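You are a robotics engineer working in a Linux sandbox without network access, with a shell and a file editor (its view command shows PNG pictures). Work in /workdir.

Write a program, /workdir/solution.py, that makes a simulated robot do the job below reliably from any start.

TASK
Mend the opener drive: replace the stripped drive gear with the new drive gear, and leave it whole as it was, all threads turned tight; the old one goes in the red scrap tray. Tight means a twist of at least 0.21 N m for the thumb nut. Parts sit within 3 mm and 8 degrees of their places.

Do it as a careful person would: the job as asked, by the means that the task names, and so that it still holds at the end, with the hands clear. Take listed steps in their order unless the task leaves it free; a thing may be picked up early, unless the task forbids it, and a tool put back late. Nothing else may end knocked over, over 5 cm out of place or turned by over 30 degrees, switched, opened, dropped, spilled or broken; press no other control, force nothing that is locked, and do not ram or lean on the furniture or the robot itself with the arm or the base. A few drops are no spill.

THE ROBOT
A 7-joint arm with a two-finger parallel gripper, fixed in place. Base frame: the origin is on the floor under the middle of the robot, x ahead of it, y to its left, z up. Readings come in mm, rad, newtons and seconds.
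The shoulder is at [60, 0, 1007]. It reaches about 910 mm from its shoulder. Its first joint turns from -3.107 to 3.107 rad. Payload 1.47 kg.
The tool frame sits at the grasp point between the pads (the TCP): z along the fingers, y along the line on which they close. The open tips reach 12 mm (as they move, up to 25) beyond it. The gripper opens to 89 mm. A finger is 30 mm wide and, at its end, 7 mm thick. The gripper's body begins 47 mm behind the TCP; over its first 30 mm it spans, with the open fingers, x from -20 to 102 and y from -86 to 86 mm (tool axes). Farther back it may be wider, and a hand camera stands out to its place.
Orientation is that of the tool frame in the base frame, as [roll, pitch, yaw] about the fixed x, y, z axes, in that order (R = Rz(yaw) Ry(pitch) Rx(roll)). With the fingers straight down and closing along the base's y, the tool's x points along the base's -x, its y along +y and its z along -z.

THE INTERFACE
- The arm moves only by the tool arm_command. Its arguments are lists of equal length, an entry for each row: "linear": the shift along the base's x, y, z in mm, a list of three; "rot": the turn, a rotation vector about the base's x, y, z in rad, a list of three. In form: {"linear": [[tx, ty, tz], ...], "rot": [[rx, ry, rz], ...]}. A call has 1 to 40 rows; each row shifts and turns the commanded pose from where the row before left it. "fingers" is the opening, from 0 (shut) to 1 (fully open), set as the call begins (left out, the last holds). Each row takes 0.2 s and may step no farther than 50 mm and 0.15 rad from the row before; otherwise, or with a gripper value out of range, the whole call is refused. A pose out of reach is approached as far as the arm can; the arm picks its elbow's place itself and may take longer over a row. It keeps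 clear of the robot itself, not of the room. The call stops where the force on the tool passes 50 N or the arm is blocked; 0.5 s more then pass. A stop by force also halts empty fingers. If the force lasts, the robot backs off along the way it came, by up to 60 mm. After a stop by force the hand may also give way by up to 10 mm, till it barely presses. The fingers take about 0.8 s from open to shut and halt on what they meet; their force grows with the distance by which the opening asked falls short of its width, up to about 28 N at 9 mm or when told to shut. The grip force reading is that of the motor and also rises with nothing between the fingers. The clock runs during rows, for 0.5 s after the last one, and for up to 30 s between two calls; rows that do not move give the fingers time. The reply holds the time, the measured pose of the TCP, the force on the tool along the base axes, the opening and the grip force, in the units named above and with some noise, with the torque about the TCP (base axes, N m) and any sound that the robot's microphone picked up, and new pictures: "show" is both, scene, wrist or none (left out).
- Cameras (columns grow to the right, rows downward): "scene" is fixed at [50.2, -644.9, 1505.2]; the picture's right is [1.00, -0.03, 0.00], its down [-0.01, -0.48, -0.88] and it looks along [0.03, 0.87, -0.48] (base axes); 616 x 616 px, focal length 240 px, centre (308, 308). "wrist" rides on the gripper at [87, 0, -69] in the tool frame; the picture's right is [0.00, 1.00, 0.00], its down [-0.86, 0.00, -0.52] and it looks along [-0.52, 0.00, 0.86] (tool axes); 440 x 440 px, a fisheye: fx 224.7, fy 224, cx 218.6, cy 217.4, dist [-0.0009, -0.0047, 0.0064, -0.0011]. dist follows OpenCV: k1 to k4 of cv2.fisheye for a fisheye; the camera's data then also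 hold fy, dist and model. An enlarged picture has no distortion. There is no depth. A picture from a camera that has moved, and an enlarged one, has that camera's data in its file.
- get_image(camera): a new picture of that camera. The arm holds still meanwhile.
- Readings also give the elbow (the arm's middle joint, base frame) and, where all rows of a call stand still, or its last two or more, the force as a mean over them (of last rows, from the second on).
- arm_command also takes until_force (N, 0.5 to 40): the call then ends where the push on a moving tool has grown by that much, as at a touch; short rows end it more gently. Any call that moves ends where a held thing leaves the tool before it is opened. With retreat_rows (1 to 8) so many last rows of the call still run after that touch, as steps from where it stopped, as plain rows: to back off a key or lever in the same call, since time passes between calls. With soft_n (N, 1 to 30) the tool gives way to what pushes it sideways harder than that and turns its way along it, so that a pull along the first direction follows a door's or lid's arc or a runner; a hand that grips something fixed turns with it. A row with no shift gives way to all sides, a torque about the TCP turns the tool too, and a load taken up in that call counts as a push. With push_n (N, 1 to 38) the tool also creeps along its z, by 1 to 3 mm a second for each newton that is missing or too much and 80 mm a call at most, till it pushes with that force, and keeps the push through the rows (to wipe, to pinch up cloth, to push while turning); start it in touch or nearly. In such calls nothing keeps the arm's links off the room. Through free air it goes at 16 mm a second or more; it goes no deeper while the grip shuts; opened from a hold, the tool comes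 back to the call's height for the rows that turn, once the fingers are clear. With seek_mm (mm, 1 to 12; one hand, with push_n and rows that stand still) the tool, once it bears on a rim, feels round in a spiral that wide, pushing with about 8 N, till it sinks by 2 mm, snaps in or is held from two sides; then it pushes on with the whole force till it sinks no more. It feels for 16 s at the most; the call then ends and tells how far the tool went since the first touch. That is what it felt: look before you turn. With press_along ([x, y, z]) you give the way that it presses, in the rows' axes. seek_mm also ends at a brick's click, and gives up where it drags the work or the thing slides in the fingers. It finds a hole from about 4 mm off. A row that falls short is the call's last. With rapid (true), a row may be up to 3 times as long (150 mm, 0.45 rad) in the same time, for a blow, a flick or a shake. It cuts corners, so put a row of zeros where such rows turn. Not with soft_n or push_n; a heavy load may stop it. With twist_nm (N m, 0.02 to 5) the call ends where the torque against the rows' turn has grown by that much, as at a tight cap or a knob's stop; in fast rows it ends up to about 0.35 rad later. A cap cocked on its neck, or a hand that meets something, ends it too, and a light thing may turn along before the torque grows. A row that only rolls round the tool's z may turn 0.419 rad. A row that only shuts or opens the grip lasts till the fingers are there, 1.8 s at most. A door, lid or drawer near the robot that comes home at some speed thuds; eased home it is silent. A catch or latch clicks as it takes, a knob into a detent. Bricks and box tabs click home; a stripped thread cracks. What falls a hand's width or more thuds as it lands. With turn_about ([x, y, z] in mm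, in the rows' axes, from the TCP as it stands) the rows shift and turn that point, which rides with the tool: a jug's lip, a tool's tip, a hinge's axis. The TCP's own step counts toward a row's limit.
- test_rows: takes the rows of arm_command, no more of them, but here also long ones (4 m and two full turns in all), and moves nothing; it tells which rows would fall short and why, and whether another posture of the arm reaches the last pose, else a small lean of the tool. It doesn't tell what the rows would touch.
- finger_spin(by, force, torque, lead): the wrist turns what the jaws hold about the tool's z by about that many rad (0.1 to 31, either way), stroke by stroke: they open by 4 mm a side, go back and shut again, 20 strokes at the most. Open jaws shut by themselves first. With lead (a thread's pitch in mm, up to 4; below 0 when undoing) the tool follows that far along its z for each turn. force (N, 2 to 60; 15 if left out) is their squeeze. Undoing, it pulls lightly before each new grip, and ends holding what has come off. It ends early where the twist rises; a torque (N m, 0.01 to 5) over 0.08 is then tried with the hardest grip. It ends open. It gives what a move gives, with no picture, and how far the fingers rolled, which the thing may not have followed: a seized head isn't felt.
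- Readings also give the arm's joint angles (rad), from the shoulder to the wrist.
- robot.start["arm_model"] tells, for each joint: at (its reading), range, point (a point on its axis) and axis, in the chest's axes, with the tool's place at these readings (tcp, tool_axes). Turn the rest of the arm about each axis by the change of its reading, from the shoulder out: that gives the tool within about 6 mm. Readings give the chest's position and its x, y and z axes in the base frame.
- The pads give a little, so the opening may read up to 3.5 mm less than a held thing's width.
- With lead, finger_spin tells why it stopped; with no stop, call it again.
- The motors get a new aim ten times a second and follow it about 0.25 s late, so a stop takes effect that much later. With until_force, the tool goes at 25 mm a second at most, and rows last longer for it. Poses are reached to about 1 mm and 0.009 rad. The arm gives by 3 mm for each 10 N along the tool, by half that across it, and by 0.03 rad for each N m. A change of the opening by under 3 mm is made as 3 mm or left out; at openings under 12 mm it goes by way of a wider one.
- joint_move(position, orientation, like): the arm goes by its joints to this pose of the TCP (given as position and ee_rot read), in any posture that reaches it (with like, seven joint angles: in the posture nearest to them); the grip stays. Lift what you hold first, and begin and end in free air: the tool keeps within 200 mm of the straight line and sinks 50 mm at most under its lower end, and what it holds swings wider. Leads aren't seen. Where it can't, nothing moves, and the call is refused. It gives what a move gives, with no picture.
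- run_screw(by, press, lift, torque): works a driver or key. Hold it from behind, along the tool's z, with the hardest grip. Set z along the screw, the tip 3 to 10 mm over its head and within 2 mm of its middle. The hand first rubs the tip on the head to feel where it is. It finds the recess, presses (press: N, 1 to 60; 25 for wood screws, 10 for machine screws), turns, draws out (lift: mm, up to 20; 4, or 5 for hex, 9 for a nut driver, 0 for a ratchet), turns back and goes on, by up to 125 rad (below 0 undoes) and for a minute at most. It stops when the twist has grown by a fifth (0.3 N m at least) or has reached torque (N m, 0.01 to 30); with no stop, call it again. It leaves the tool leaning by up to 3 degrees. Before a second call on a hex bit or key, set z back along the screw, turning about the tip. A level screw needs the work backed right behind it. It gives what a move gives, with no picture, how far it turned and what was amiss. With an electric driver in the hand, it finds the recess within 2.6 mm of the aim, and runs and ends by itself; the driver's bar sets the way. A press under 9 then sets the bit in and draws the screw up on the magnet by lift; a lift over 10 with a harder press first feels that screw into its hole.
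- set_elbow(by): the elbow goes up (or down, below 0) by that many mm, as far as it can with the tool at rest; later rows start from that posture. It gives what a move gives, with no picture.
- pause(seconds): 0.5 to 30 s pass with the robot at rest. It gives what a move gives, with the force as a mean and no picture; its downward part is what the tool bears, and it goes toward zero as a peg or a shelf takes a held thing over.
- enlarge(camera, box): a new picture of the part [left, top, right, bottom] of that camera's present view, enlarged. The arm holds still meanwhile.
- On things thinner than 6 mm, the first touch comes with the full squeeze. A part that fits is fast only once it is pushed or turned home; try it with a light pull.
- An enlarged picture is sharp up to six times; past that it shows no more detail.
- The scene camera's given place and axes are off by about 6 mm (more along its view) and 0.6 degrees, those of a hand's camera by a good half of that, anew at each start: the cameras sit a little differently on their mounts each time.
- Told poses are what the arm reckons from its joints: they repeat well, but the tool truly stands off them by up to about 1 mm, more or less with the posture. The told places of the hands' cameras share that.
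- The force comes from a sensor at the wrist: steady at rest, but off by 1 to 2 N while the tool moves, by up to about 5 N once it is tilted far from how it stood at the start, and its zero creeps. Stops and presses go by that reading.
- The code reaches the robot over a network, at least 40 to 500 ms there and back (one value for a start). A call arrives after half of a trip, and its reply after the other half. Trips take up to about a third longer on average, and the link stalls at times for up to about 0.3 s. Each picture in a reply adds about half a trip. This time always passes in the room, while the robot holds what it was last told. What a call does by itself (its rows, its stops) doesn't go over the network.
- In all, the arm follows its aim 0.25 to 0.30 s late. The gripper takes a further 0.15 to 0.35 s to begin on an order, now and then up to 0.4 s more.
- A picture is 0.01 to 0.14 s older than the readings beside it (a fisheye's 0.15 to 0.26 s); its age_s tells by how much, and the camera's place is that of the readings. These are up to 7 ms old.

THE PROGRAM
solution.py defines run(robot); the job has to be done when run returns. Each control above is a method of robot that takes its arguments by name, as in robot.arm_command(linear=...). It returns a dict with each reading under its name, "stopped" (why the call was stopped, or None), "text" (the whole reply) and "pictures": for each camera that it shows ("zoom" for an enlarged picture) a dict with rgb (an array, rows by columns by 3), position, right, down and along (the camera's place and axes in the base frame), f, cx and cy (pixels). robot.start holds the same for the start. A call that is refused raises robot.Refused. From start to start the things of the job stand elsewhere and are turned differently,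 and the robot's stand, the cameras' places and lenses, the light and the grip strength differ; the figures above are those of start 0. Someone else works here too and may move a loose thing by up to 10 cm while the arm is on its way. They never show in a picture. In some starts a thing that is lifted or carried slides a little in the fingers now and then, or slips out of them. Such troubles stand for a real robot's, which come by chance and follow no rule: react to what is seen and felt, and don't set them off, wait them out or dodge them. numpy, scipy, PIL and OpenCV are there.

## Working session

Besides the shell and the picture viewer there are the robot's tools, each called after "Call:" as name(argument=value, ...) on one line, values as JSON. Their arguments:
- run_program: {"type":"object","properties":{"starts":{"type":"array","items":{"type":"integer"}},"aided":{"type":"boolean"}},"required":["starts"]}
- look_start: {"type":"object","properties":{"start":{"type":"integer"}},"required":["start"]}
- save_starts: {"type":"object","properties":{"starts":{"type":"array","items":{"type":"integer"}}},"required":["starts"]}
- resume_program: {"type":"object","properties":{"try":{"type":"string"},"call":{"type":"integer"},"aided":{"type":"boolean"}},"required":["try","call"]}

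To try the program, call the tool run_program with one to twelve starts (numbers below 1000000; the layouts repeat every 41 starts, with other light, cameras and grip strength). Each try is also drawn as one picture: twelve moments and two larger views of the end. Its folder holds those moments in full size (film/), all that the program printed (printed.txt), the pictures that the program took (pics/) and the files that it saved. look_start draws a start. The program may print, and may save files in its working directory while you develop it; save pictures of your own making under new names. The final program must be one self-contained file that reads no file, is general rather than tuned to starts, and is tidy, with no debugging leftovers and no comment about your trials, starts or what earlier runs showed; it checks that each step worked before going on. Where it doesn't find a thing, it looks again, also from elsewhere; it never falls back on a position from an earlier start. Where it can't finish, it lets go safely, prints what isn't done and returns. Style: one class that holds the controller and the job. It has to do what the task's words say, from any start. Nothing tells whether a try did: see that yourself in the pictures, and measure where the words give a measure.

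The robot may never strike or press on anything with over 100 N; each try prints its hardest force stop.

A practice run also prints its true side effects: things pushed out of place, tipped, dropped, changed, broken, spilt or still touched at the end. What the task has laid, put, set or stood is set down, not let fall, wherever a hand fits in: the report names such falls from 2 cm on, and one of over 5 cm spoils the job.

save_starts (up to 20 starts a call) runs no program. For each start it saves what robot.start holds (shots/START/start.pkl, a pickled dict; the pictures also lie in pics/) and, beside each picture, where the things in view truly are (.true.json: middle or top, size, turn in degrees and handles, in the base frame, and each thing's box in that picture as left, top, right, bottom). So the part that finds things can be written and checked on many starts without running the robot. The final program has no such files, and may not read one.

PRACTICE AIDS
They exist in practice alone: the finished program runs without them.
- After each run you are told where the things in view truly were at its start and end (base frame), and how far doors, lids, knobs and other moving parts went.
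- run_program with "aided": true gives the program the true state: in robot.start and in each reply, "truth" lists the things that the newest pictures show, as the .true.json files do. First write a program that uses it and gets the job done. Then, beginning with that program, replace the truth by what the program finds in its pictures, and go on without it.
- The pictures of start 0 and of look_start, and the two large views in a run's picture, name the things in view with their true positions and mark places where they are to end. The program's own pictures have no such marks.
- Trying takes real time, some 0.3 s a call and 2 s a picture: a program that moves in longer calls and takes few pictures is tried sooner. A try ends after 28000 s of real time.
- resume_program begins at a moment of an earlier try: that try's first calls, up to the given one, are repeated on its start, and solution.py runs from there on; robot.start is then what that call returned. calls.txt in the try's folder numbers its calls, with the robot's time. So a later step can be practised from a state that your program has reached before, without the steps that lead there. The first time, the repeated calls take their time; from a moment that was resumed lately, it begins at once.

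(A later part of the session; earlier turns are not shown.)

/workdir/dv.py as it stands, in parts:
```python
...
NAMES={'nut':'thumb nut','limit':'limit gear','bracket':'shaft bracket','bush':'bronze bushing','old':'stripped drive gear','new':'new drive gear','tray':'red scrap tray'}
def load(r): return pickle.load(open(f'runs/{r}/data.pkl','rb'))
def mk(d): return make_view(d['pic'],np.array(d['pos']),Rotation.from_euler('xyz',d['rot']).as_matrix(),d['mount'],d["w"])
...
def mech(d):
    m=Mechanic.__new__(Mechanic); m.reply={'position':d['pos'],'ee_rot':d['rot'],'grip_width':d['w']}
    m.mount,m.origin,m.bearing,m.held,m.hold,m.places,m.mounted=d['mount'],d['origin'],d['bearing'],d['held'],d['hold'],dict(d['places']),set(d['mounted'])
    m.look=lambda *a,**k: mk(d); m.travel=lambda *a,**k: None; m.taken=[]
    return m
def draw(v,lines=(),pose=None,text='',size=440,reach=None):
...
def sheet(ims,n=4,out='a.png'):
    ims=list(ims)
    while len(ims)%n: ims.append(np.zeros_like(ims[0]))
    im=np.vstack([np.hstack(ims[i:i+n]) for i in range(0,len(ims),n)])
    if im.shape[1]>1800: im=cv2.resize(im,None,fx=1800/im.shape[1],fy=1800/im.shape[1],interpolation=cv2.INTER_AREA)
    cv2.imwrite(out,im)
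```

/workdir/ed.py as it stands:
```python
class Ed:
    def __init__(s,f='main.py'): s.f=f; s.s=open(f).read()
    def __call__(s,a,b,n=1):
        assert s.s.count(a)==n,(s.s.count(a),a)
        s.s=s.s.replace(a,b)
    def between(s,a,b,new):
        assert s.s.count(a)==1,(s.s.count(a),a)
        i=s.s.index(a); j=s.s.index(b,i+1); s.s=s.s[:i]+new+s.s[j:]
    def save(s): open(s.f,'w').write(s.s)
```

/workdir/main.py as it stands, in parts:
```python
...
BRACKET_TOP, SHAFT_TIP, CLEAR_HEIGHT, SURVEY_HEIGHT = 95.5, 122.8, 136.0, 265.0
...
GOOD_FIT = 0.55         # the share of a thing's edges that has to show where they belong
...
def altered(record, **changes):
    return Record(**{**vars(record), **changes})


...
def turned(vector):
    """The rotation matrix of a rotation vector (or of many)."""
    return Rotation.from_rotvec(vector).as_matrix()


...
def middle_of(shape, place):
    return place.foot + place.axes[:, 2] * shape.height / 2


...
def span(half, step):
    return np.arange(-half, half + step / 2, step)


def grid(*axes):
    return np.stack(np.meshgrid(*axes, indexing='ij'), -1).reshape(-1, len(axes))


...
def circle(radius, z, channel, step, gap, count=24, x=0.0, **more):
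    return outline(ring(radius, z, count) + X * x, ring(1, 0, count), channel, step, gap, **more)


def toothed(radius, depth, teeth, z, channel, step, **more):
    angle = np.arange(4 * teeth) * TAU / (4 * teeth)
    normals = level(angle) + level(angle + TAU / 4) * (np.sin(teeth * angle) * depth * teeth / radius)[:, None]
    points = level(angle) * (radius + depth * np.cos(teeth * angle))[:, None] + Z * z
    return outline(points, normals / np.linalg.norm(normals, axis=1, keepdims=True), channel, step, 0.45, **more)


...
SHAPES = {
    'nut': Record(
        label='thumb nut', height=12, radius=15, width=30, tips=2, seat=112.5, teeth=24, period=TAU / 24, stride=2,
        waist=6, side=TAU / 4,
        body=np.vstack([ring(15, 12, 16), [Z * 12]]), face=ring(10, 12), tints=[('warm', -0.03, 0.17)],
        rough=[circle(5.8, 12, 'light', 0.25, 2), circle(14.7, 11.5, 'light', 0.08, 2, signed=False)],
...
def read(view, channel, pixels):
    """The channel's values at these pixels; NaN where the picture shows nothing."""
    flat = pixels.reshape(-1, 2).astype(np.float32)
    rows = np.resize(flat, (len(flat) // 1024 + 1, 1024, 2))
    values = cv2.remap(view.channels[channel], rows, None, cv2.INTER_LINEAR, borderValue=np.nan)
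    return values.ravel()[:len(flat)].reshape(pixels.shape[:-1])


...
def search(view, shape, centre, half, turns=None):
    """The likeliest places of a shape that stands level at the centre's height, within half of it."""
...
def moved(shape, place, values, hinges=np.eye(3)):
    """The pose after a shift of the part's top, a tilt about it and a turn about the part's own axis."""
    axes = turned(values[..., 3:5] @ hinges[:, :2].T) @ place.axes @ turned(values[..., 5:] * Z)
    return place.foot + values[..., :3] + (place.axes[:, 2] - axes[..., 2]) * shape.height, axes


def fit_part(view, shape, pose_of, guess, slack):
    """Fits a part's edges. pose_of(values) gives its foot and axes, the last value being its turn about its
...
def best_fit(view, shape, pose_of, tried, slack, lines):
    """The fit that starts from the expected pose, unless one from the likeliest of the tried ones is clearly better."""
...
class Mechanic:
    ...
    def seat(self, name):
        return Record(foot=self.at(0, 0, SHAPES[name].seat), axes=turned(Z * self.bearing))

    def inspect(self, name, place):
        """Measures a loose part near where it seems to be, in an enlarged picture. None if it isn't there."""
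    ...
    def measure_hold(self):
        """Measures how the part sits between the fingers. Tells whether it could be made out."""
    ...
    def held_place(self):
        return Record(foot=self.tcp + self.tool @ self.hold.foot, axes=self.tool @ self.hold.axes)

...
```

```bash
cd /workdir; awk '/> bring \(old, scrap\)/{f=1} f' runs/034_start126/log.txt | cut -c1-260 | head -90; python an.py '034*' | grep -vE " lean | cal | low |slide 2 calls" | cut -c1-200 | head -50
```

```text
> bring (old, scrap)  t342 call 205
  > pick (old)  t342 call 205
    . 206 t346 [211.01 -71.78 -67.  ] [-0.  0. -0.] ((fingers, 0.45)) -> [417.2, 361.3, 903.4] F [-0.4, 0.3, 0.2] T 0.0 w 40.3 q7 -1.497 q3 0.396   
    . elbow [417.1, 360.8, 903.2] [0.419, 0.208, 0.394, 1.993, -0.098, 0.96, -1.497]
    . 208 t351 [  0.     0.   -67.72] [-0. -0.  0.] ((until_force, 8)) -> [416.5, 361.1, 836.0] F [-0.3, 0.2, 0.4] T 0.02 w 40.3 q7 -1.45 q3 0.375   
    . 209 t352 [0. 0. 0.] [0. 0. 0.] ((fingers, 0.00)) -> [416.6, 361.1, 836.2] F [-0.1, 0.2, 0.7] T 0.01 w 28.0 q7 -1.45 q3 0.375   
    . 210 t354 [ 0.    0.   89.97] [-0. -0.  0.] () -> [416.6, 361.3, 858.3] F [-1.1, -0.9, 0.5] T -0.06 w 12.3 q7 -1.466 q3 0.389  stopped in row 5: the held thing left the tool; the commanded pose is now the measured one 
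  < pick RAISED InterruptedError()
  > recover (old)  t354 call 210
    . 211 t356 [0. 0. 0.] [0. 0. 0.] ((fingers, 0.45)) -> [416.6, 361.3, 858.3] F [-0.7, -0.3, -0.2] T 0.0 w 40.3 q7 -1.466 q3 0.389   
    > on_shaft (old)  t359 call 212
      . 213 t360 [ 0.    0.   45.21] [-0. -0. -0.] () -> [416.3, 360.7, 904.1] F [-0.2, 0.0, -0.3] T -0.01 w 40.3 q7 -1.496 q3 0.405   
      . 214 t362 [ 0.61 -0.58  0.  ] [ 0. -0.  0.] ((fingers, 1.00)) -> [417.0, 360.5, 903.8] F [-0.3, 0.0, -0.2] T 0.0 w 88.8 q7 -1.497 q3 0.403   
      . elbow [417.0, 360.5, 903.8] [0.408, 0.208, 0.403, 1.993, -0.099, 0.962, -1.497]
      * view 25
      ~ fit P([418.5  361.47 787.06] yaw -43.9 tilt 2.2 sc 0.44)
    < on_shaft None TRUE [417.0, 361.0, 804.0] tilt 0 cpu 0.1
    > locate (old) {'fallen': True} t365 call 217
      . 218 t367 [-0.24  0.1   0.  ] [ 0. -0. -0.] ((fingers, 0.45)) -> [417.0, 360.5, 903.8] F [-0.2, -0.1, -0.3] T 0.0 w 39.5 q7 -1.497 q3 0.403   
      . elbow [417.0, 360.5, 903.8] [0.408, 0.208, 0.403, 1.993, -0.099, 0.962, -1.497]
      > sight (old, [416.97 360.82 809.11], 110, (0, 30, 65, 100))  t368 call 219
        * view 26
        ~ search stripped drive gear (P([416.97 358.32 740.51] yaw 0.0 tilt 0.0 sc 0.41), P([459.47 335.82 740.51] yaw 0.0 tilt 0.0 sc 0.35), P([421.97 318.32 740.51] yaw 0.0 tilt 0.0 sc 0.25), P([431.97 390.82 740.51] yaw 0.0 tilt 0.0 sc 0.25))
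        ~ search stripped drive gear (P([422.21 355.72 770.51] yaw 0.0 tilt 0.0 sc 0.47), P([382.21 398.22 770.51] yaw 0.0 tilt 0.0 sc 0.26), P([382.21 363.22 770.51] yaw 0.0 tilt 0.0 sc 0.17), P([452.21 320.72 770.51] yaw 0.0 tilt 0.0 sc 0.15))
        ~ search stripped drive gear (P([409.71 368.22 805.51] yaw 0.0 tilt 0.0 sc 0.58), P([389.71 400.72 805.51] yaw 0.0 tilt 0.0 sc 0.30), P([434.71 343.22 805.51] yaw 0.0 tilt 0.0 sc 0.19), P([427.21 403.22 805.51] yaw 0.0 tilt 0.0 sc 0.12))
        ~ search stripped drive gear (P([394.71 373.22 840.51] yaw 0.0 tilt 0.0 sc 0.28), P([377.21 403.22 840.51] yaw 0.0 tilt 0.0 sc 0.25), P([414.71 405.72 840.51] yaw 0.0 tilt 0.0 sc 0.13))
        > inspect (old, P([409.71 368.22 805.51] yaw 0.0 tilt 0.0 sc 0.58))  t370 call 221
          * view 27
          ~ fit P([412.63 359.54 803.3 ] yaw -1.5 tilt 10.7 sc 0.29)
        < inspect None TRUE [417.0, 361.0, 804.0] tilt 0 cpu 0.2
        > inspect (old, P([422.21 355.72 770.51] yaw 0.0 tilt 0.0 sc 0.47))  t370 call 222
          * view 28
          ~ fit P([417.45 361.18 787.1 ] yaw 0.4 tilt 0.4 sc 0.52)
        < inspect None TRUE [417.0, 361.0, 804.0] tilt 0 cpu 0.2
        > inspect (old, P([416.97 358.32 740.51] yaw 0.0 tilt 0.0 sc 0.41))  t370 call 223
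          * view 29
          ~ fit P([416.51 359.64 742.43] yaw -4.6 tilt 2.1 sc 0.12)
        < inspect None TRUE [417.0, 361.0, 804.0] tilt 0 cpu 0.2
      < sight False ERR [ 0.01 -0.18 23.11] yaw 0.1 tilt 0.1 vs 0 cpu 0.6
      . 225 t378 [  28.96 -113.13  102.  ] [ 0.   -0.   -3.14] ((fingers, 1.00)) -> [446.8, 247.9, 1006.0] F [-0.2, 0.1, 0.2] T 0.01 w 88.5 q7 1.34 q3 0.227   
      > sight (old, [ 446.8  247.9 1006. ], 300, (0, 30, 65, 100))  t378 call 225
        * view 30
        ~ search stripped drive gear (P([481.8  197.9  740.51] yaw 0.0 tilt 0.0 sc 0.38), P([396.8  387.9  740.51] yaw 0.0 tilt 0.0 sc 0.26), P([404.3  337.9  740.51] yaw 0.0 tilt 0.0 sc 0.22), P([446.8  370.4  740.51] yaw 0.0 tilt 0.0 sc 0.20))
        ~ search stripped drive gear (P([414.71 388.22 770.51] yaw 0.0 tilt 0.0 sc 0.28), P([412.21 323.22 770.51] yaw 0.0 tilt 0.0 sc 0.24), P([452.21 350.72 770.51] yaw 0.0 tilt 0.0 sc 0.23), P([392.21 355.72 770.51] yaw 0.0 tilt 0.0 sc 0.15))
        ~ search stripped drive gear (P([427.21 363.22 805.51] yaw 0.0 tilt 0.0 sc 0.28), P([424.71 305.72 805.51] yaw 0.0 tilt 0.0 sc 0.25), P([457.21 330.72 805.51] yaw 0.0 tilt 0.0 sc 0.18), P([407.21 335.72 805.51] yaw 0.0 tilt 0.0 sc 0.17))
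        ~ search stripped drive gear (P([454.71 290.72 840.51] yaw 0.0 tilt 0.0 sc 0.32), P([422.21 333.22 840.51] yaw 0.0 tilt 0.0 sc 0.24), P([372.21 340.72 840.51] yaw 0.0 tilt 0.0 sc 0.14), P([457.21 348.22 840.51] yaw 0.0 tilt 0.0 sc 0.08))
      < sight False ERR [ 0.01 -0.18 23.11] yaw 0.1 tilt 0.1 vs 0 cpu 0.1
      . 228 t386 [-71.25  70.43   0.  ] [ 0.   -0.    3.14] ((fingers, 1.00)) -> [374.6, 317.4, 1006.7] F [0.2, 0.0, -0.1] T 0.02 w 88.5 q7 -1.593 q3 0.237   
      . 229 t387 [ 0.    0.13 -0.59] [-0.  0. -0.] ((fingers, 1.00)) -> [374.5, 318.6, 1005.1] F [-0.1, 0.1, 0.1] T 0.01 w 88.5 q7 -1.588 q3 0.241   
      > sight (old, [ 374.5  318.6 1005.1], 300, (0, 30, 65, 100))  t387 call 229
        * view 31
        ~ search stripped drive gear (P([434.5  358.6  740.51] yaw 0.0 tilt 0.0 sc 0.49), P([479.5  196.1  740.51] yaw 0.0 tilt 0.0 sc 0.33), P([569.5  486.1  740.51] yaw 0.0 tilt 0.0 sc 0.24), P([387.   353.6  740.51] yaw 0.0 tilt 0.0 sc 0.22))
        ~ search stripped drive gear (P([422.21 360.72 770.51] yaw 0.0 tilt 0.0 sc 0.63), P([374.71 393.22 770.51] yaw 0.0 tilt 0.0 sc 0.27), P([379.71 358.22 770.51] yaw 0.0 tilt 0.0 sc 0.23), P([447.21 330.72 770.51] yaw 0.0 tilt 0.0 sc 0.18))
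        ~ search stripped drive gear (P([409.71 363.22 805.51] yaw 0.0 tilt 0.0 sc 0.63), P([372.21 393.22 805.51] yaw 0.0 tilt 0.0 sc 0.32), P([372.21 358.22 805.51] yaw 0.0 tilt 0.0 sc 0.20), P([429.71 335.72 805.51] yaw 0.0 tilt 0.0 sc 0.16))
        ~ search stripped drive gear (P([364.71 390.72 840.51] yaw 0.0 tilt 0.0 sc 0.30), P([407.21 370.72 840.51] yaw 0.0 tilt 0.0 sc 0.22), P([412.21 325.72 840.51] yaw 0.0 tilt 0.0 sc 0.11), P([399.71 405.72 840.51] yaw 0.0 tilt 0.0 sc 0.10))
        > inspect (old, P([422.21 360.72 770.51] yaw 0.0 tilt 0.0 sc 0.63))  t388 call 231
          * view 32
          ~ fit P([417.58 361.15 786.41] yaw 0.0 tilt 0.6 sc 0.52)
        < inspect None TRUE [417.0, 361.0, 804.0] tilt 0 cpu 0.2
        > inspect (old, P([409.71 363.22 805.51] yaw 0.0 tilt 0.0 sc 0.63))  t388 call 232
          * view 33
          ~ fit P([416.42 358.8  792.77] yaw -1.8 tilt 4.9 sc 0.36)
        < inspect None TRUE [417.0, 361.0, 804.0] tilt 0 cpu 0.2
        > inspect (old, P([434.5  358.6  740.51] yaw 0.0 tilt 0.0 sc 0.49))  t388 call 233
          * view 34
          ~ fit P([429.22 360.03 763.71] yaw -6.0 tilt 4.4 sc 0.26)
        < inspect None TRUE [417.0, 361.0, 804.0] tilt 0 cpu 0.2
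      < sight False ERR [ 0.01 -0.18 23.11] yaw 0.1 tilt 0.1 vs 0 cpu 0.7
      . 235 t397 [-106.43   91.51    0.  ] [ 0.   -0.   -3.14] ((fingers, 1.00)) -> [266.4, 410.4, 1005.9] F [-0.2, 0.2, 0.4] T 0.01 w 88.5 q7 1.862 q3 0.56   
      . 236 t398 [ 1.52 -0.17  0.  ] [ 0. -0. -0.] ((fingers, 1.00)) -> [267.9, 410.3, 1005.7] F [-0.2, 0.1, 0.3] T 0.01 w 88.5 q7 1.857 q3 0.559   
      . elbow [268.2, 410.2, 1005.7] [0.529, -0.065, 0.559, 1.991, 0.033, 1.206, 1.857]
      > sight (old, [ 268.2  410.2 1005.7], 300, (0, 30, 65, 100))  t399 call 237
        * view 35
        ~ search stripped drive gear (P([ 60.7  557.7  740.51] yaw 0.0 tilt 0.0 sc 0.44), P([ 88.2  582.7  740.51] yaw 0.0 tilt 0.0 sc 0.42), P([428.2  362.7  740.51] yaw 0.0 tilt 0.0 sc 0.38), P([ 10.7  610.2  740.51] yaw 0.0 tilt 0.0 sc 0.28))
        ~ search stripped drive gear (P([419.71 360.72 770.51] yaw 0.0 tilt 0.0 sc 0.46), P([382.21 395.72 770.51] yaw 0.0 tilt 0.0 sc 0.33), P([379.71 358.22 770.51] yaw 0.0 tilt 0.0 sc 0.23), P([442.21 325.72 770.51] yaw 0.0 tilt 0.0 sc 0.20))
        ~ search stripped drive gear (P([409.71 360.72 805.51] yaw 0.0 tilt 0.0 sc 0.49), P([374.71 388.22 805.51] yaw 0.0 tilt 0.0 sc 0.33), P([427.21 330.72 805.51] yaw 0.0 tilt 0.0 sc 0.20), P([374.71 353.22 805.51] yaw 0.0 tilt 0.0 sc 0.20))
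        ~ search stripped drive gear (P([369.71 380.72 840.51] yaw 0.0 tilt 0.0 sc 0.27), P([412.21 353.22 840.51] yaw 0.0 tilt 0.0 sc 0.22), P([422.21 320.72 840.51] yaw 0.0 tilt 0.0 sc 0.21), P([402.21 395.72 840.51] yaw 0.0 tilt 0.0 sc 0.13))
        > inspect (old, P([409.71 360.72 805.51] yaw 0.0 tilt 0.0 sc 0.49))  t401 call 239
          * view 36
          ~ fit P([416.1  364.69 793.84] yaw 2.7 tilt 6.1 sc 0.32)
        < inspect None TRUE [417.0, 361.0, 804.0] tilt 0 cpu 0.2
        > inspect (old, P([419.71 360.72 770.51] yaw 0.0 tilt 0.0 sc 0.46))  t401 call 240
          * view 37
          ~ fit P([416.9  361.4  785.51] yaw 0.2 tilt 0.9 sc 0.38)
        < inspect None TRUE [417.0, 361.0, 804.0] tilt 0 cpu 0.2
        > inspect (old, P([ 60.7  557.7  740.51] yaw 0.0 tilt 0.0 sc 0.44))  t401 call 241
          * view 38
          ~ fit P([ 56.25 558.59 751.88] yaw 0.7 tilt 26.5 sc 0.19)
        < inspect None TRUE [417.0, 361.0, 804.0] tilt 0 cpu 0.2
        > inspect (old, P([ 88.2  582.7  740.51] yaw 0.0 tilt 0.0 sc 0.42))  t401 call 242
===== runs/034_start106 ['END t 715.4 calls 462 views 61']
   469 !        (bush, put_on    < inspect None TRUE [581.0, 336.0, 747.0] tilt 0 cpu 0.3
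   471 !        (bush, put_on    < pick False  cpu 0.6
===== runs/034_start107 ['END t 843.2 calls 446 views 58']
===== runs/034_start108 ['END t 707.5 calls 434 views 59']
    61 !                         < sight False TRUE [308.0, 529.0, 755.0] tilt 0 cpu 0.2
===== runs/034_start109 ['END t 678.7 calls 443 views 58']
   179 err      (nut, None       < measure_hold True ERR [0.66 0.35 0.28] yaw 0.3 tilt 2.3 vs 3 hold P([-0.83  0.29 27.32] yaw -41.9 tilt 177.7 sc -1.00) pitch -0.037 cpu 0.2
===== runs/034_start110 ['END t 792.8 calls 459 views 60']
   325 !        (old, scrap      < inspect None TRUE [184.0, 428.0, 746.0] tilt 0 cpu 0.2
   329 !        (old, scrap      < inspect None TRUE [184.0, 428.0, 746.0] tilt 0 cpu 0.2
===== runs/034_start111 ['END t 728.2 calls 455 views 63']
   286 !        (bush, None      < set_down RAISED InterruptedError()
   515 !        (bracket, put_on < inspect None TRUE [358.0, 321.0, 745.0] tilt 0 cpu 0.2
   517 !        (bracket, put_on < pick False  cpu 0.2
===== runs/034_start112 ['END t 649.6 calls 435 views 58']
   165 err      (nut, None       < measure_hold True ERR [-1.43  0.42  1.4 ] yaw 0.1 tilt 4.4 vs 4 hold P([-0.07 -0.51 27.48] yaw -43.1 tilt 175.4 sc -1.00) pitch 0.081 cpu 0.2
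===== runs/034_start123 ['END t 700.8 calls 426 views 58']
===== runs/034_start124 ['END t 817.0 calls 452 views 62']
    62 !                         < sight False TRUE [618.0, 247.0, 755.0] tilt 0 cpu 0.4
   399 !        (new, put_on     < pick False  cpu 0.5
===== runs/034_start125 ['END t 727.8 calls 437 views 58']
   415 !        (new, put_on     < on_shaft None TRUE [417.0, 432.0, 804.0] tilt 0 cpu 0.1
===== runs/034_start126 ['Stopped: the stripped drive gear was not found. Not done: scrap the stripped gear, fit the new drive gear, fit the bronze bushing, fit the shaft bracket, fit the limit gear, 
   178 text     (nut, None       . 143 t234 [  q7 -1.436 q3 0.443  stopped in row 4: the held thing left the tool; the commanded pose is now the measured one ['heard: thud']
   179 !        (nut, None       < set_down RAISED InterruptedError()
   322 !        (old, scrap      < pick RAISED InterruptedError()
   331 !        (old, scrap      < on_shaft None TRUE [417.0, 361.0, 804.0] tilt 0 cpu 0.1
   344 !        (old, scrap      < inspect None TRUE [417.0, 361.0, 804.0] tilt 0 cpu 0.2
   348 !        (old, scrap      < inspect None TRUE [417.0, 361.0, 804.0] tilt 0 cpu 0.2
   352 !        (old, scrap      < inspect None TRUE [417.0, 361.0, 804.0] tilt 0 cpu 0.2
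   353 err      (old, scrap      < sight False ERR [ 0.01 -0.18 23.11] yaw 0.1 tilt 0.1 vs 0 cpu 0.6
   361 err      (old, scrap      < sight False ERR [ 0.01 -0.18 23.11] yaw 0.1 tilt 0.1 vs 0 cpu 0.1
   373 !        (old, scrap      < inspect None TRUE [417.0, 361.0, 804.0] tilt 0 cpu 0.2
   377 !        (old, scrap      < inspect None TRUE [417.0, 361.0, 804.0] tilt 0 cpu 0.2
   381 !        (old, scrap      < inspect None TRUE [417.0, 361.0, 804.0] tilt 0 cpu 0.2
   382 err      (old, scrap      < sight False ERR [ 0.01 -0.18 23.11] yaw 0.1 tilt 0.1 vs 0 cpu 0.7
   395 !        (old, scrap      < inspect None TRUE [417.0, 361.0, 804.0] tilt 0 cpu 0.2
   399 !        (old, scrap      < inspect None TRUE [417.0, 361.0, 804.0] tilt 0 cpu 0.2
   403 !        (old, scrap      < inspect None TRUE [417.0, 361.0, 804.0] tilt 0 cpu 0.2
   407 !        (old, scrap      < inspect None TRUE [417.0, 361.0, 804.0] tilt 0 cpu 0.2
   408 err      (old, scrap      < sight False ERR [ 0.01 -0.18 23.11] yaw 0.1 tilt 0.1 vs 0 cpu 0.8
   420 !        (old, scrap      < inspect None TRUE [417.0, 361.0, 804.0] tilt 0 cpu 0.2
   424 !        (old, scrap      < inspect None TRUE [417.0, 361.0, 804.0] tilt 0 cpu 0.2
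   425 err      (old, scrap      < sight False ERR [ 0.01 -0.18 23.11] yaw 0.1 tilt 0.1 vs 0 cpu 0.5
   437 !        (old, scrap      < inspect None TRUE [417.0, 361.0, 804.0] tilt 0 cpu 0.2
   441 !        (old, scrap      < inspect None TRUE [417.0, 361.0, 804.0] tilt 0 cpu 0.2
   442 err      (old, scrap      < sight False ERR [ 0.01 -0.18 23.11] yaw 0.1 tilt 0.1 vs 0 cpu 0.5
   454 !        (old, scrap      < inspect None TRUE [417.0, 361.0, 804.0] tilt 0 cpu 0.2
   458 !        (old, scrap      < inspect None TRUE [417.0, 361.0, 804.0] tilt 0 cpu 0.2
```

```bash
cd /workdir && cat > y3.py <<'EOF'
from dv import *
D=load('034_start126'); ims=[]
for k in (25,28,32):
    d=D[k]; v=mk(d); sh=SHAPES['old']
    p=Record(foot=d['origin']+Z*46.5,axes=turned(Z*d['bearing']))
    ims.append(draw(v,(),None,d['tag'],size=600))
for k in (25,28,32):
    d=D[k]; v=mk(d); sh=SHAPES['old']
    f=fit_part(v,sh,lambda x: moved(sh,p,x),np.zeros(6),np.array([0.4,0.4,5,0.03,0.03,0.3]))
    ims.append(draw(v,sh.exact,(f.foot,f.axes),'%.2f'%f.score,size=600,reach=0.5))
sheet(ims,3)
EOF
python y3.py; grep -h "< on_shaft" runs/03[2-4]*/log.txt | grep -v None | sed 's/.*sc \([0-9.]*\)).*/\1/' | sort -n | head -20 | tr '\n' ' '; grep -h "on_shaft None" runs/0[23]*/log.txt | cut -c1-100 | sort | uniq -c | head -40
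```

```text
0.58 0.58 0.60 0.61 0.62 0.63 0.64 0.66 0.66 0.66 0.66 0.66 0.66 0.67 0.67 0.67 0.67 0.68 0.68 0.68       1     < on_shaft None TRUE [234.0, 386.0, 747.0] tilt 180 cpu 0.1
      1     < on_shaft None TRUE [276.0, 272.0, 761.0] tilt 166 cpu 0.2
      4     < on_shaft None TRUE [346.0, 502.0, 858.0] tilt 0 cpu 0.1
      2     < on_shaft None TRUE [346.0, 502.0, 858.0] tilt 0 cpu 0.2
      1     < on_shaft None TRUE [417.0, 361.0, 804.0] tilt 0 cpu 0.1
      1     < on_shaft None TRUE [417.0, 432.0, 804.0] tilt 0 cpu 0.1
      1     < on_shaft None TRUE [657.0, 24.0, 758.0] tilt 0 cpu 0.1
      1     < on_shaft None TRUE [91.0, 82.0, 158.0] tilt 0 cpu 0.1
```

View /workdir/a.png

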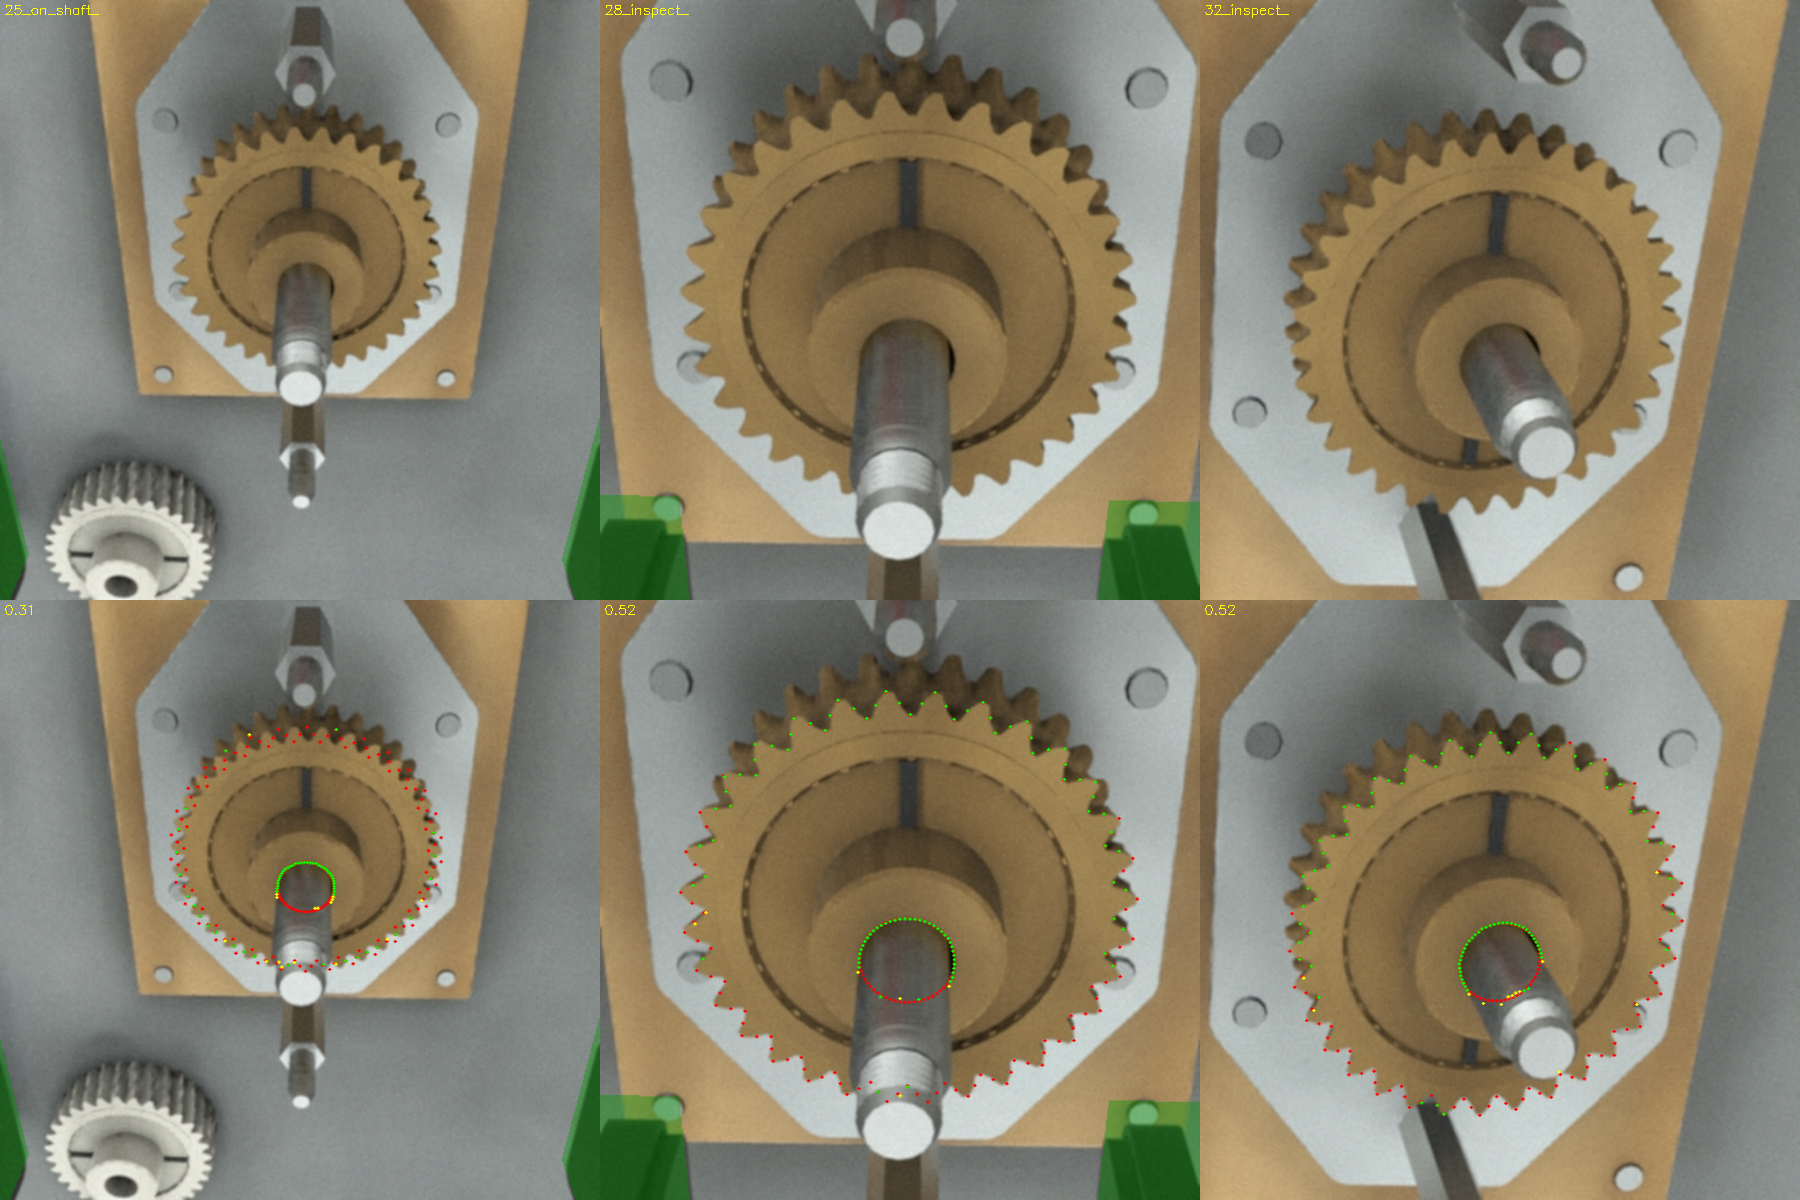

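```bash
cd /workdir && cat > y4.py <<'EOF'
from dv import *
import glob
S=[]
for f in sorted(glob.glob('runs/02[5-9]*_start*/data.pkl')+glob.glob('runs/03*_start*/data.pkl')):
    run=f.split('/')[1]
    D=load(run)
    log=open(f'runs/{run}/log.txt').read().split('\n')
    cur=None; names={}
    for l in log:
        m=re.match(r'\s*> (on_shaft|inspect|measure_hold) \((\w*)',l)
        if m: cur=(m.group(1),m.group(2),l)
        m=re.match(r'\s*\* view (\d+)',l)
        if m and cur: names[int(m.group(1))]=cur; cur=None
    for k,d in enumerate(D):
        if k in names and d['truth']:
            kind,name,l=names[k]
            if kind=='measure_hold': name=d['held']
            if kind=='on_shaft' or name in('old','new'): S.append(dict(run=run,k=k,kind=kind,name=name,d=d,line=l))
pickle.dump(S,open('views.pkl','wb'))
import collections
print(collections.Counter((s['kind'],s['name']) for s in S))
EOF
python y4.py; ls -la views.pkl; cat > y5.py <<'EOF'
from dv import *
S=pickle.load(open('views.pkl','rb'))
def shaft_fit(d,name,shape):
    m=mech(d); view=mk(d); seat=m.seat(name)
    way, tilts = SHAFT_TIP - shape.seat, span(0.1, 0.1)
    tried = grid([0], [0], np.arange(-2, way + 2), tilts, tilts, [0])
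    fit=best_fit(view, shape, lambda values: moved(shape, seat, values), tried, [0.4, 0.4, 5, 0.03, 0.03, 0.3], shape.rough + shape.exact[:1])
    return fit,fit.foot-seat.foot
for s in S:
    if s['kind']=='on_shaft' and s['name'] in('old','new'):
        sh=SHAPES[s['name']]; sh2=altered(sh,exact=[sh.exact[0],altered(sh.exact[1],signed=False)])
        a,ea=shaft_fit(s['d'],s['name'],sh); b,eb=shaft_fit(s['d'],s['name'],sh2)
        t=s['d']['truth'][NAMES[s['name']]]
        print(s['run'],s['k'],s['name'],'%.2f'%a.score,ea,'%.2f'%b.score,eb,t['centre'][2])
EOF
python y5.py
```

```text
Traceback (most recent call last):
  File "/workdir/y4.py", line 7, in <module>
    log=open(f'runs/{run}/log.txt').read().split('\n')
        ~~~~^^^^^^^^^^^^^^^^^^^^^^^
FileNotFoundError: [Errno 2] No such file or directory: 'runs/025_start42/log.txt'
ls: cannot access 'views.pkl': No such file or directory
Traceback (most recent call last):
  File "/workdir/y5.py", line 2, in <module>
    S=pickle.load(open('views.pkl','rb'))
                  ~~~~^^^^^^^^^^^^^^^^^^
FileNotFoundError: [Errno 2] No such file or directory: 'views.pkl'
```

```bash
cd /workdir && sed -i "s#    D=load(run)#    import os\n    if not os.path.exists(f'runs/{run}/log.txt'): continue\n    D=load(run)#" y4.py && python y4.py && python y5.py
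```

```text
Counter({('inspect', 'new'): 196, ('inspect', 'old'): 127, ('measure_hold', 'new'): 90, ('on_shaft', 'nut'): 50, ('measure_hold', 'old'): 46, ('on_shaft', 'new'): 46, ('on_shaft', 'bush'): 44, ('on_shaft', 'bracket'): 44, ('on_shaft', 'limit'): 43, ('on_shaft', 'old'): 2})
027_start16 37 new 0.81 [ 0.05  0.54 -0.91] 0.81 [ 0.05  0.54 -0.91] 804.0
027_start22 34 new 0.14 [ 2.88 -3.74 10.37] 0.16 [-0.41 -3.68 10.76] 158.0
027_start24 32 new 0.16 [ 0.6  -3.83 10.24] 0.13 [ 0.4  -0.24 -0.26] 758.0
027_start24 42 new 0.76 [-0.2   0.33 -0.33] 0.77 [-0.21  0.33 -0.32] 804.0
028_start26 34 new 0.66 [0.05 0.08 0.02] 0.68 [0.07 0.06 0.02] 804.0
028_start27 34 new 0.78 [-0.57  0.12  0.15] 0.79 [-0.57  0.13  0.14] 804.0
028_start28 28 old 0.51 [-0.15 -0.55 -0.12] 0.77 [-0.38 -0.28 -0.52] 804.0
028_start28 44 new 0.74 [ 0.11  0.52 -0.35] 0.74 [ 0.12  0.52 -0.35] 804.0
028_start29 33 new 0.77 [ 0.12 -0.28 -0.31] 0.78 [ 0.13 -0.3  -0.32] 804.0
028_start30 33 new 0.68 [0.06 0.26 0.1 ] 0.69 [0.05 0.28 0.11] 804.0
028_start55 34 new 0.81 [-0.04  0.79 -0.3 ] 0.82 [-0.05  0.79 -0.31] 804.0
028_start56 38 new 0.81 [ 0.6   0.27 -0.29] 0.81 [ 0.6   0.27 -0.29] 804.0
028_start59 34 new 0.77 [ 0.35  0.32 -0.01] 0.77 [ 0.35  0.33 -0.01] 804.0
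032_start82 35 new 0.66 [ 0.18  0.43 -0.13] 0.66 [ 0.15  0.47 -0.13] 804.0
032_start83 34 new 0.82 [0.22 0.15 0.23] 0.83 [0.21 0.14 0.24] 804.0
032_start84 33 new 0.78 [-0.43  0.45  0.13] 0.78 [-0.42  0.45  0.12] 804.0
032_start85 33 new 0.79 [ 0.16  0.11 -0.28] 0.79 [ 0.16  0.1  -0.28] 804.0
032_start86 34 new 0.78 [ 0.09  0.29 -0.55] 0.79 [ 0.07  0.3  -0.56] 804.0
032_start87 34 new 0.84 [-0.17  0.03 -0.14] 0.84 [-0.18  0.04 -0.15] 804.0
032_start88 35 new 0.79 [ 0.41 -0.2  -0.35] 0.79 [ 0.41 -0.19 -0.35] 804.0
032_start89 33 new 0.58 [-0.3   1.   -0.48] 0.71 [-0.26  0.82 -0.29] 804.0
032_start90 33 new 0.74 [ 0.31  0.42 -0.09] 0.74 [ 0.31  0.42 -0.09] 804.0
032_start91 33 new 0.60 [-0.36  0.16 -0.44] 0.73 [-0.35  0.18 -0.37] 804.0
032_start92 34 new 0.76 [-0.18  0.56 -0.14] 0.76 [-0.17  0.57 -0.13] 804.0
032_start93 35 new 0.80 [-0.03  0.68 -0.14] 0.80 [-0.02  0.69 -0.15] 804.0
033_start100 35 new 0.79 [-0.07 -0.06 -0.21] 0.80 [-0.07 -0.06 -0.21] 804.0
033_start101 35 new 0.79 [ 0.14  0.63 -0.25] 0.79 [ 0.16  0.62 -0.25] 804.0
033_start102 35 new 0.82 [0.14 0.44 0.12] 0.82 [0.14 0.45 0.11] 804.0
033_start103 35 new 0.74 [0.06 0.31 0.02] 0.74 [0.06 0.34 0.03] 804.0
033_start104 34 new 0.79 [ 0.05  0.65 -0.59] 0.80 [ 0.06  0.65 -0.59] 804.0
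033_start105 36 new 0.79 [ 0.18  0.26 -0.01] 0.80 [ 0.18  0.26 -0.02] 804.0
033_start94 33 new 0.81 [0.25 0.26 0.16] 0.80 [0.25 0.26 0.15] 804.0
033_start96 34 new 0.81 [-0.31  0.71 -0.17] 0.82 [-0.31  0.71 -0.17] 804.0
033_start97 34 new 0.58 [0.43 0.69 0.16] 0.59 [0.43 0.68 0.17] 804.0
033_start98 37 new 0.81 [-0.16  0.62 -0.63] 0.82 [-0.16  0.62 -0.63] 804.0
033_start99 36 new 0.82 [ 0.03  0.53 -0.15] 0.82 [ 0.03  0.54 -0.15] 804.0
034_start106 33 new 0.76 [-0.07  0.49 -0.41] 0.77 [-0.07  0.51 -0.41] 804.0
034_start107 33 new 0.61 [0.04 0.47 0.37] 0.63 [0.1  0.41 0.41] 804.0
034_start108 34 new 0.72 [0.22 0.17 0.09] 0.73 [0.22 0.18 0.1 ] 804.0
034_start109 33 new 0.79 [-0.46  0.66 -0.46] 0.80 [-0.45  0.66 -0.47] 804.0
034_start110 35 new 0.77 [-0.34  0.33 -0.14] 0.77 [-0.34  0.34 -0.14] 804.0
034_start111 35 new 0.70 [ 0.07  0.08 -0.05] 0.70 [ 0.06  0.09 -0.04] 804.0
034_start112 33 new 0.71 [-0.12  0.54  0.21] 0.71 [-0.11  0.52  0.22] 804.0
034_start123 33 new 0.79 [ 0.46 -0.07  0.14] 0.80 [ 0.46 -0.06  0.14] 804.0
034_start124 37 new 0.79 [ 0.4   0.52 -0.16] 0.80 [ 0.4   0.53 -0.17] 804.0
034_start125 33 new 0.41 [-0.89  1.01 -0.27] 0.40 [-0.88  1.03 -0.26] 804.0
034_start126 25 old 0.44 [1.3  0.75 0.05] 0.74 [-0.01  0.55 -0.31] 804.0
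034_start95 33 new 0.71 [ 0.01  0.57 -0.01] 0.70 [ 0.01  0.58 -0.01] 804.0
```

```bash
cd /workdir && cat > y6.py <<'EOF'
from dv import *
S=pickle.load(open('views.pkl','rb'))
exec(open('y5.py').read().split('for s in S')[0].split('\n',2)[2])
A=[];B=[]
for s in S:
    if s['kind']=='on_shaft' and s['name']=='new' and s['run'] in ('034_start125','033_start97','034_start107'):
        sh=SHAPES[s['name']]; sh2=altered(sh,exact=[sh.exact[0],altered(sh.exact[1],signed=False)])
        f,_=shaft_fit(s['d'],'new',sh2); v=mk(s['d'])
        A.append(draw(v,(),None,s['run'],size=600)); B.append(draw(v,sh2.exact,(f.foot,f.axes),'%.2f'%f.score,size=600,reach=0.5))
sheet(A+B,3)
EOF
python y6.py
```

```text
(no output)
```

View /workdir/a.png

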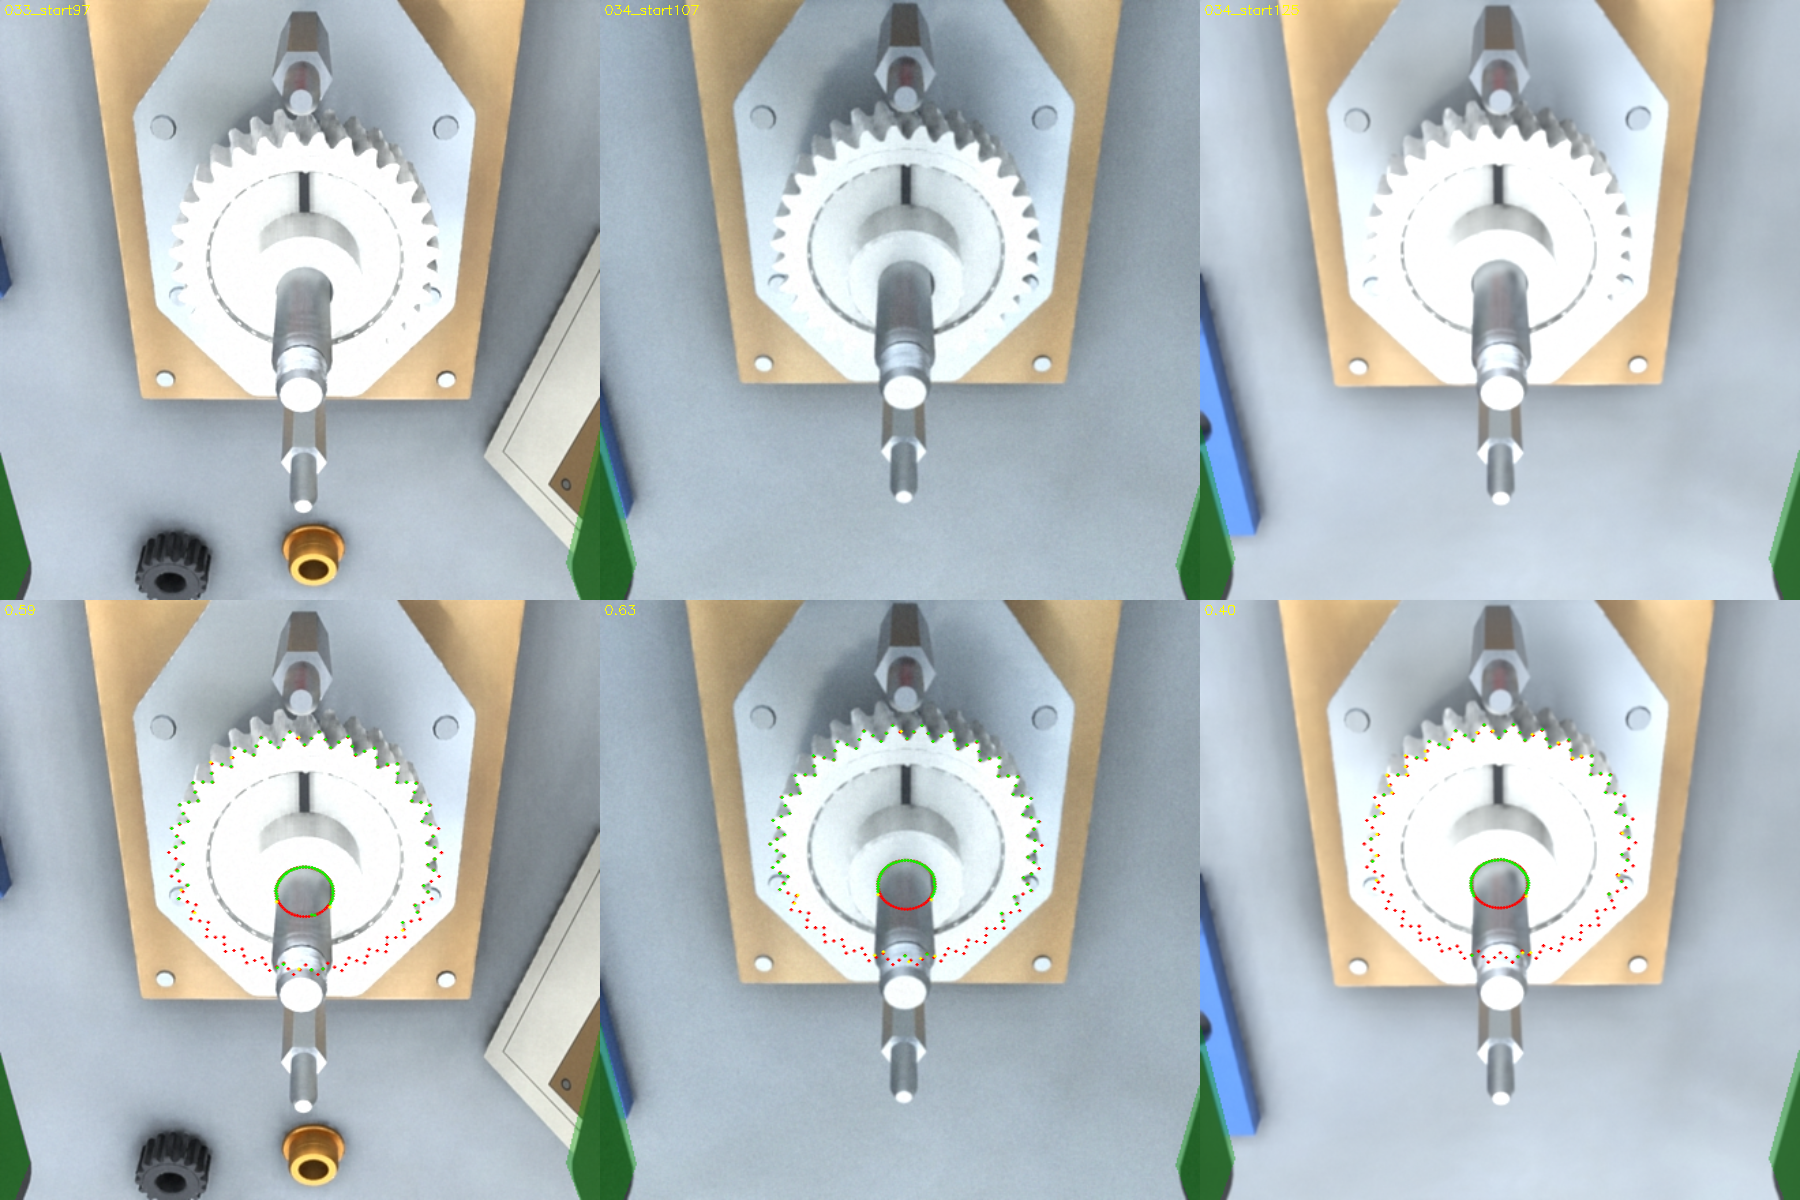

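```bash
cd /workdir && python - <<'EOF'
from ed import Ed
rep=Ed()
rep('''        exact=[circle(6.7, 36.2, 'light', 0.15, 0.6, 60), toothed(32.45, -1.67, 32, 22, 'light', -0.1)])
''','''        exact=[circle(6.7, 36.2, 'light', 0.15, 0.6, 60), toothed(32.45, -1.67, 32, 22, 'light', -0.1, signed=False)])
''')
rep.save()
EOF
awk 'length>120' main.py; cat > y7.py <<'EOF'
from dv import *
S=pickle.load(open('views.pkl','rb'))
exec(open('y5.py').read().split('for s in S')[0].split('\n',2)[2])
nxt={'new':'bush','bush':'bracket','bracket':'limit','limit':'nut'}
P={};N={}
for s in S:
    if s['kind']!='on_shaft': continue
    t=s['d']['truth'][NAMES[s['name']]]; on=np.linalg.norm(np.array(t['centre'][:2])-s['d']['origin'][:2])<3
    f,e=shaft_fit(s['d'],s['name'],SHAPES[s['name']])
    (P if on else N).setdefault(s['name'],[]).append(round(f.score,2))
    if on and s['name'] in nxt:
        n=nxt[s['name']]; f,e=shaft_fit(s['d'],n,SHAPES[n]); N.setdefault(n,[]).append(round(f.score,2))
for n in P: print(n,'pos',sorted(map(float,P[n]))[:6],'neg',sorted(map(float,N.get(n,[])))[-6:])
# effect of either-contrast teeth on the other views of the gears
import collections
R=collections.defaultdict(list)
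for s in S:
    if s['kind']=='measure_hold':
        sh=SHAPES[s['name']]; r=[]
        for sg in (True,False):
            sh.exact[1].signed=sg; m=mech(s['d']); sc=[]
            bf=main.best_fit
            def g(*a):
                x=bf(*a); sc.append(x.score); return x
            main.best_fit=g; m.measure_hold(); main.best_fit=bf
            t=s['d']['truth'][NAMES[s['name']]]
            r+= [sc[0],np.linalg.norm(middle_of(sh,m.held_place())-t['centre'])]
        R[s['name']].append(r)
for n in R:
    a=np.array(R[n]); print('hold',n,len(a),'min',a.min(0),'mean',a.mean(0),'max',a.max(0))
EOF
python y7.py
```

```text
new pos [0.4, 0.59, 0.63, 0.66, 0.68, 0.69] neg [0.13, 0.16]
bush pos [0.6, 0.62, 0.63, 0.64, 0.66, 0.66] neg [0.18, 0.19, 0.19, 0.19, 0.19, 0.21]
bracket pos [0.78, 0.78, 0.79, 0.79, 0.79, 0.8] neg [0.16, 0.17, 0.17, 0.17, 0.18, 0.18]
limit pos [0.62, 0.63, 0.65, 0.66, 0.66, 0.66] neg [0.22, 0.22, 0.22, 0.24, 0.26, 0.26]
nut pos [0.83, 0.84, 0.84, 0.84, 0.84, 0.85] neg [0.18, 0.19, 0.19, 0.19, 0.2, 0.21]
old pos [0.74, 0.77] neg []
hold old 46 min [0.73 0.5  0.92 0.5 ] mean [0.78 1.29 0.96 1.27] max [0.84 2.97 0.98 2.83]
hold new 90 min [0.74 0.33 0.78 0.32] mean [0.92 1.4  0.93 1.39] max [0.99 2.71 0.99 2.71]
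```

```bash
cd /workdir && python - <<'EOF'
from ed import Ed
rep=Ed()
rep('''fit.score > 0.85 * GOOD_FIT and''','''fit.score > PARTIAL_FIT and''')
rep('''GLARE = np.log(200) ''','''PARTIAL_FIT = 0.35      # the same on the shaft, which hides some of them
GLARE = np.log(200) ''')
rep.save()
EOF
cat > y8.py <<'EOF'
from dv import *
S=pickle.load(open('views.pkl','rb'))
import collections
R=collections.defaultdict(list)
for s in S:
    if s['kind']!='inspect': continue
    g=re.search(r'P\(\[([^\]]*)\] yaw (\S+) tilt (\S+)',s['line'])
    if float(g.group(3))>3: continue
    place=Record(foot=np.array(g.group(1).split(),float),axes=turned(Z*np.radians(float(g.group(2)))),score=1)
    sh=SHAPES[s['name']]; r=[]; t=s['d']['truth'][NAMES[s['name']]]
    for sg in (True,False):
        sh.exact[1].signed=sg; m=mech(s['d']); f=m.inspect(s['name'],place)
        r+=[f.score,np.linalg.norm(middle_of(sh,f)-t['centre'])] if f else [np.nan,np.nan]
    R[s['name']].append(r)
    if np.isnan(r[0])!=np.isnan(r[2]) or r[3]>2.2 or r[2]<0.7: print(s['run'],s['k'],s['name'],np.array(r))
for n in R:
    a=np.array(R[n]); print(n,len(a),'min',np.nanmin(a,0),'mean',np.nanmean(a,0),'max',np.nanmax(a,0))
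EOF
python y8.py
```

```text
027_start14 30 old [ 0.7 14.   nan  nan]
027_start14 38 old [ 0.7  13.27   nan   nan]
027_start14 48 old [ 0.61 13.98   nan   nan]
027_start14 56 old [ 0.64 12.95  0.65 12.97]
027_start14 65 old [ 0.71 13.62  0.65 12.81]
027_start14 74 old [ 0.68 13.3   0.66 13.11]
027_start14 82 old [ 0.68 12.88  0.61 12.07]
027_start14 91 old [ 0.7  13.83   nan   nan]
027_start14 99 old [ 0.58 11.16   nan   nan]
027_start14 108 old [ 0.71 13.44   nan   nan]
027_start14 117 old [ 0.69 13.15  0.67 13.63]
032_start84 12 new [0.88 2.83 0.88 2.83]
032_start84 27 old [1.05 2.34 1.05 2.34]
033_start95 12 new [ 0.85 11.78  0.85 11.78]
034_start112 12 new [1.02 2.32 1.02 2.32]
034_start126 28 old [ nan  nan 0.76 0.96]
034_start126 32 old [ nan  nan 0.8  0.94]
034_start126 37 old [ nan  nan 0.7  0.61]
034_start126 42 old [ nan  nan 0.71 1.7 ]
034_start126 48 old [ nan  nan 0.7  0.46]
new 196 min [0.81 0.1  0.81 0.1 ] mean [1.02 1.08 1.02 1.08] max [ 1.05 11.78  1.05 11.78]
old 116 min [0.58 0.29 0.61 0.29] mean [0.97 3.49 0.98 2.16] max [ 1.05 14.    1.05 13.63]
```

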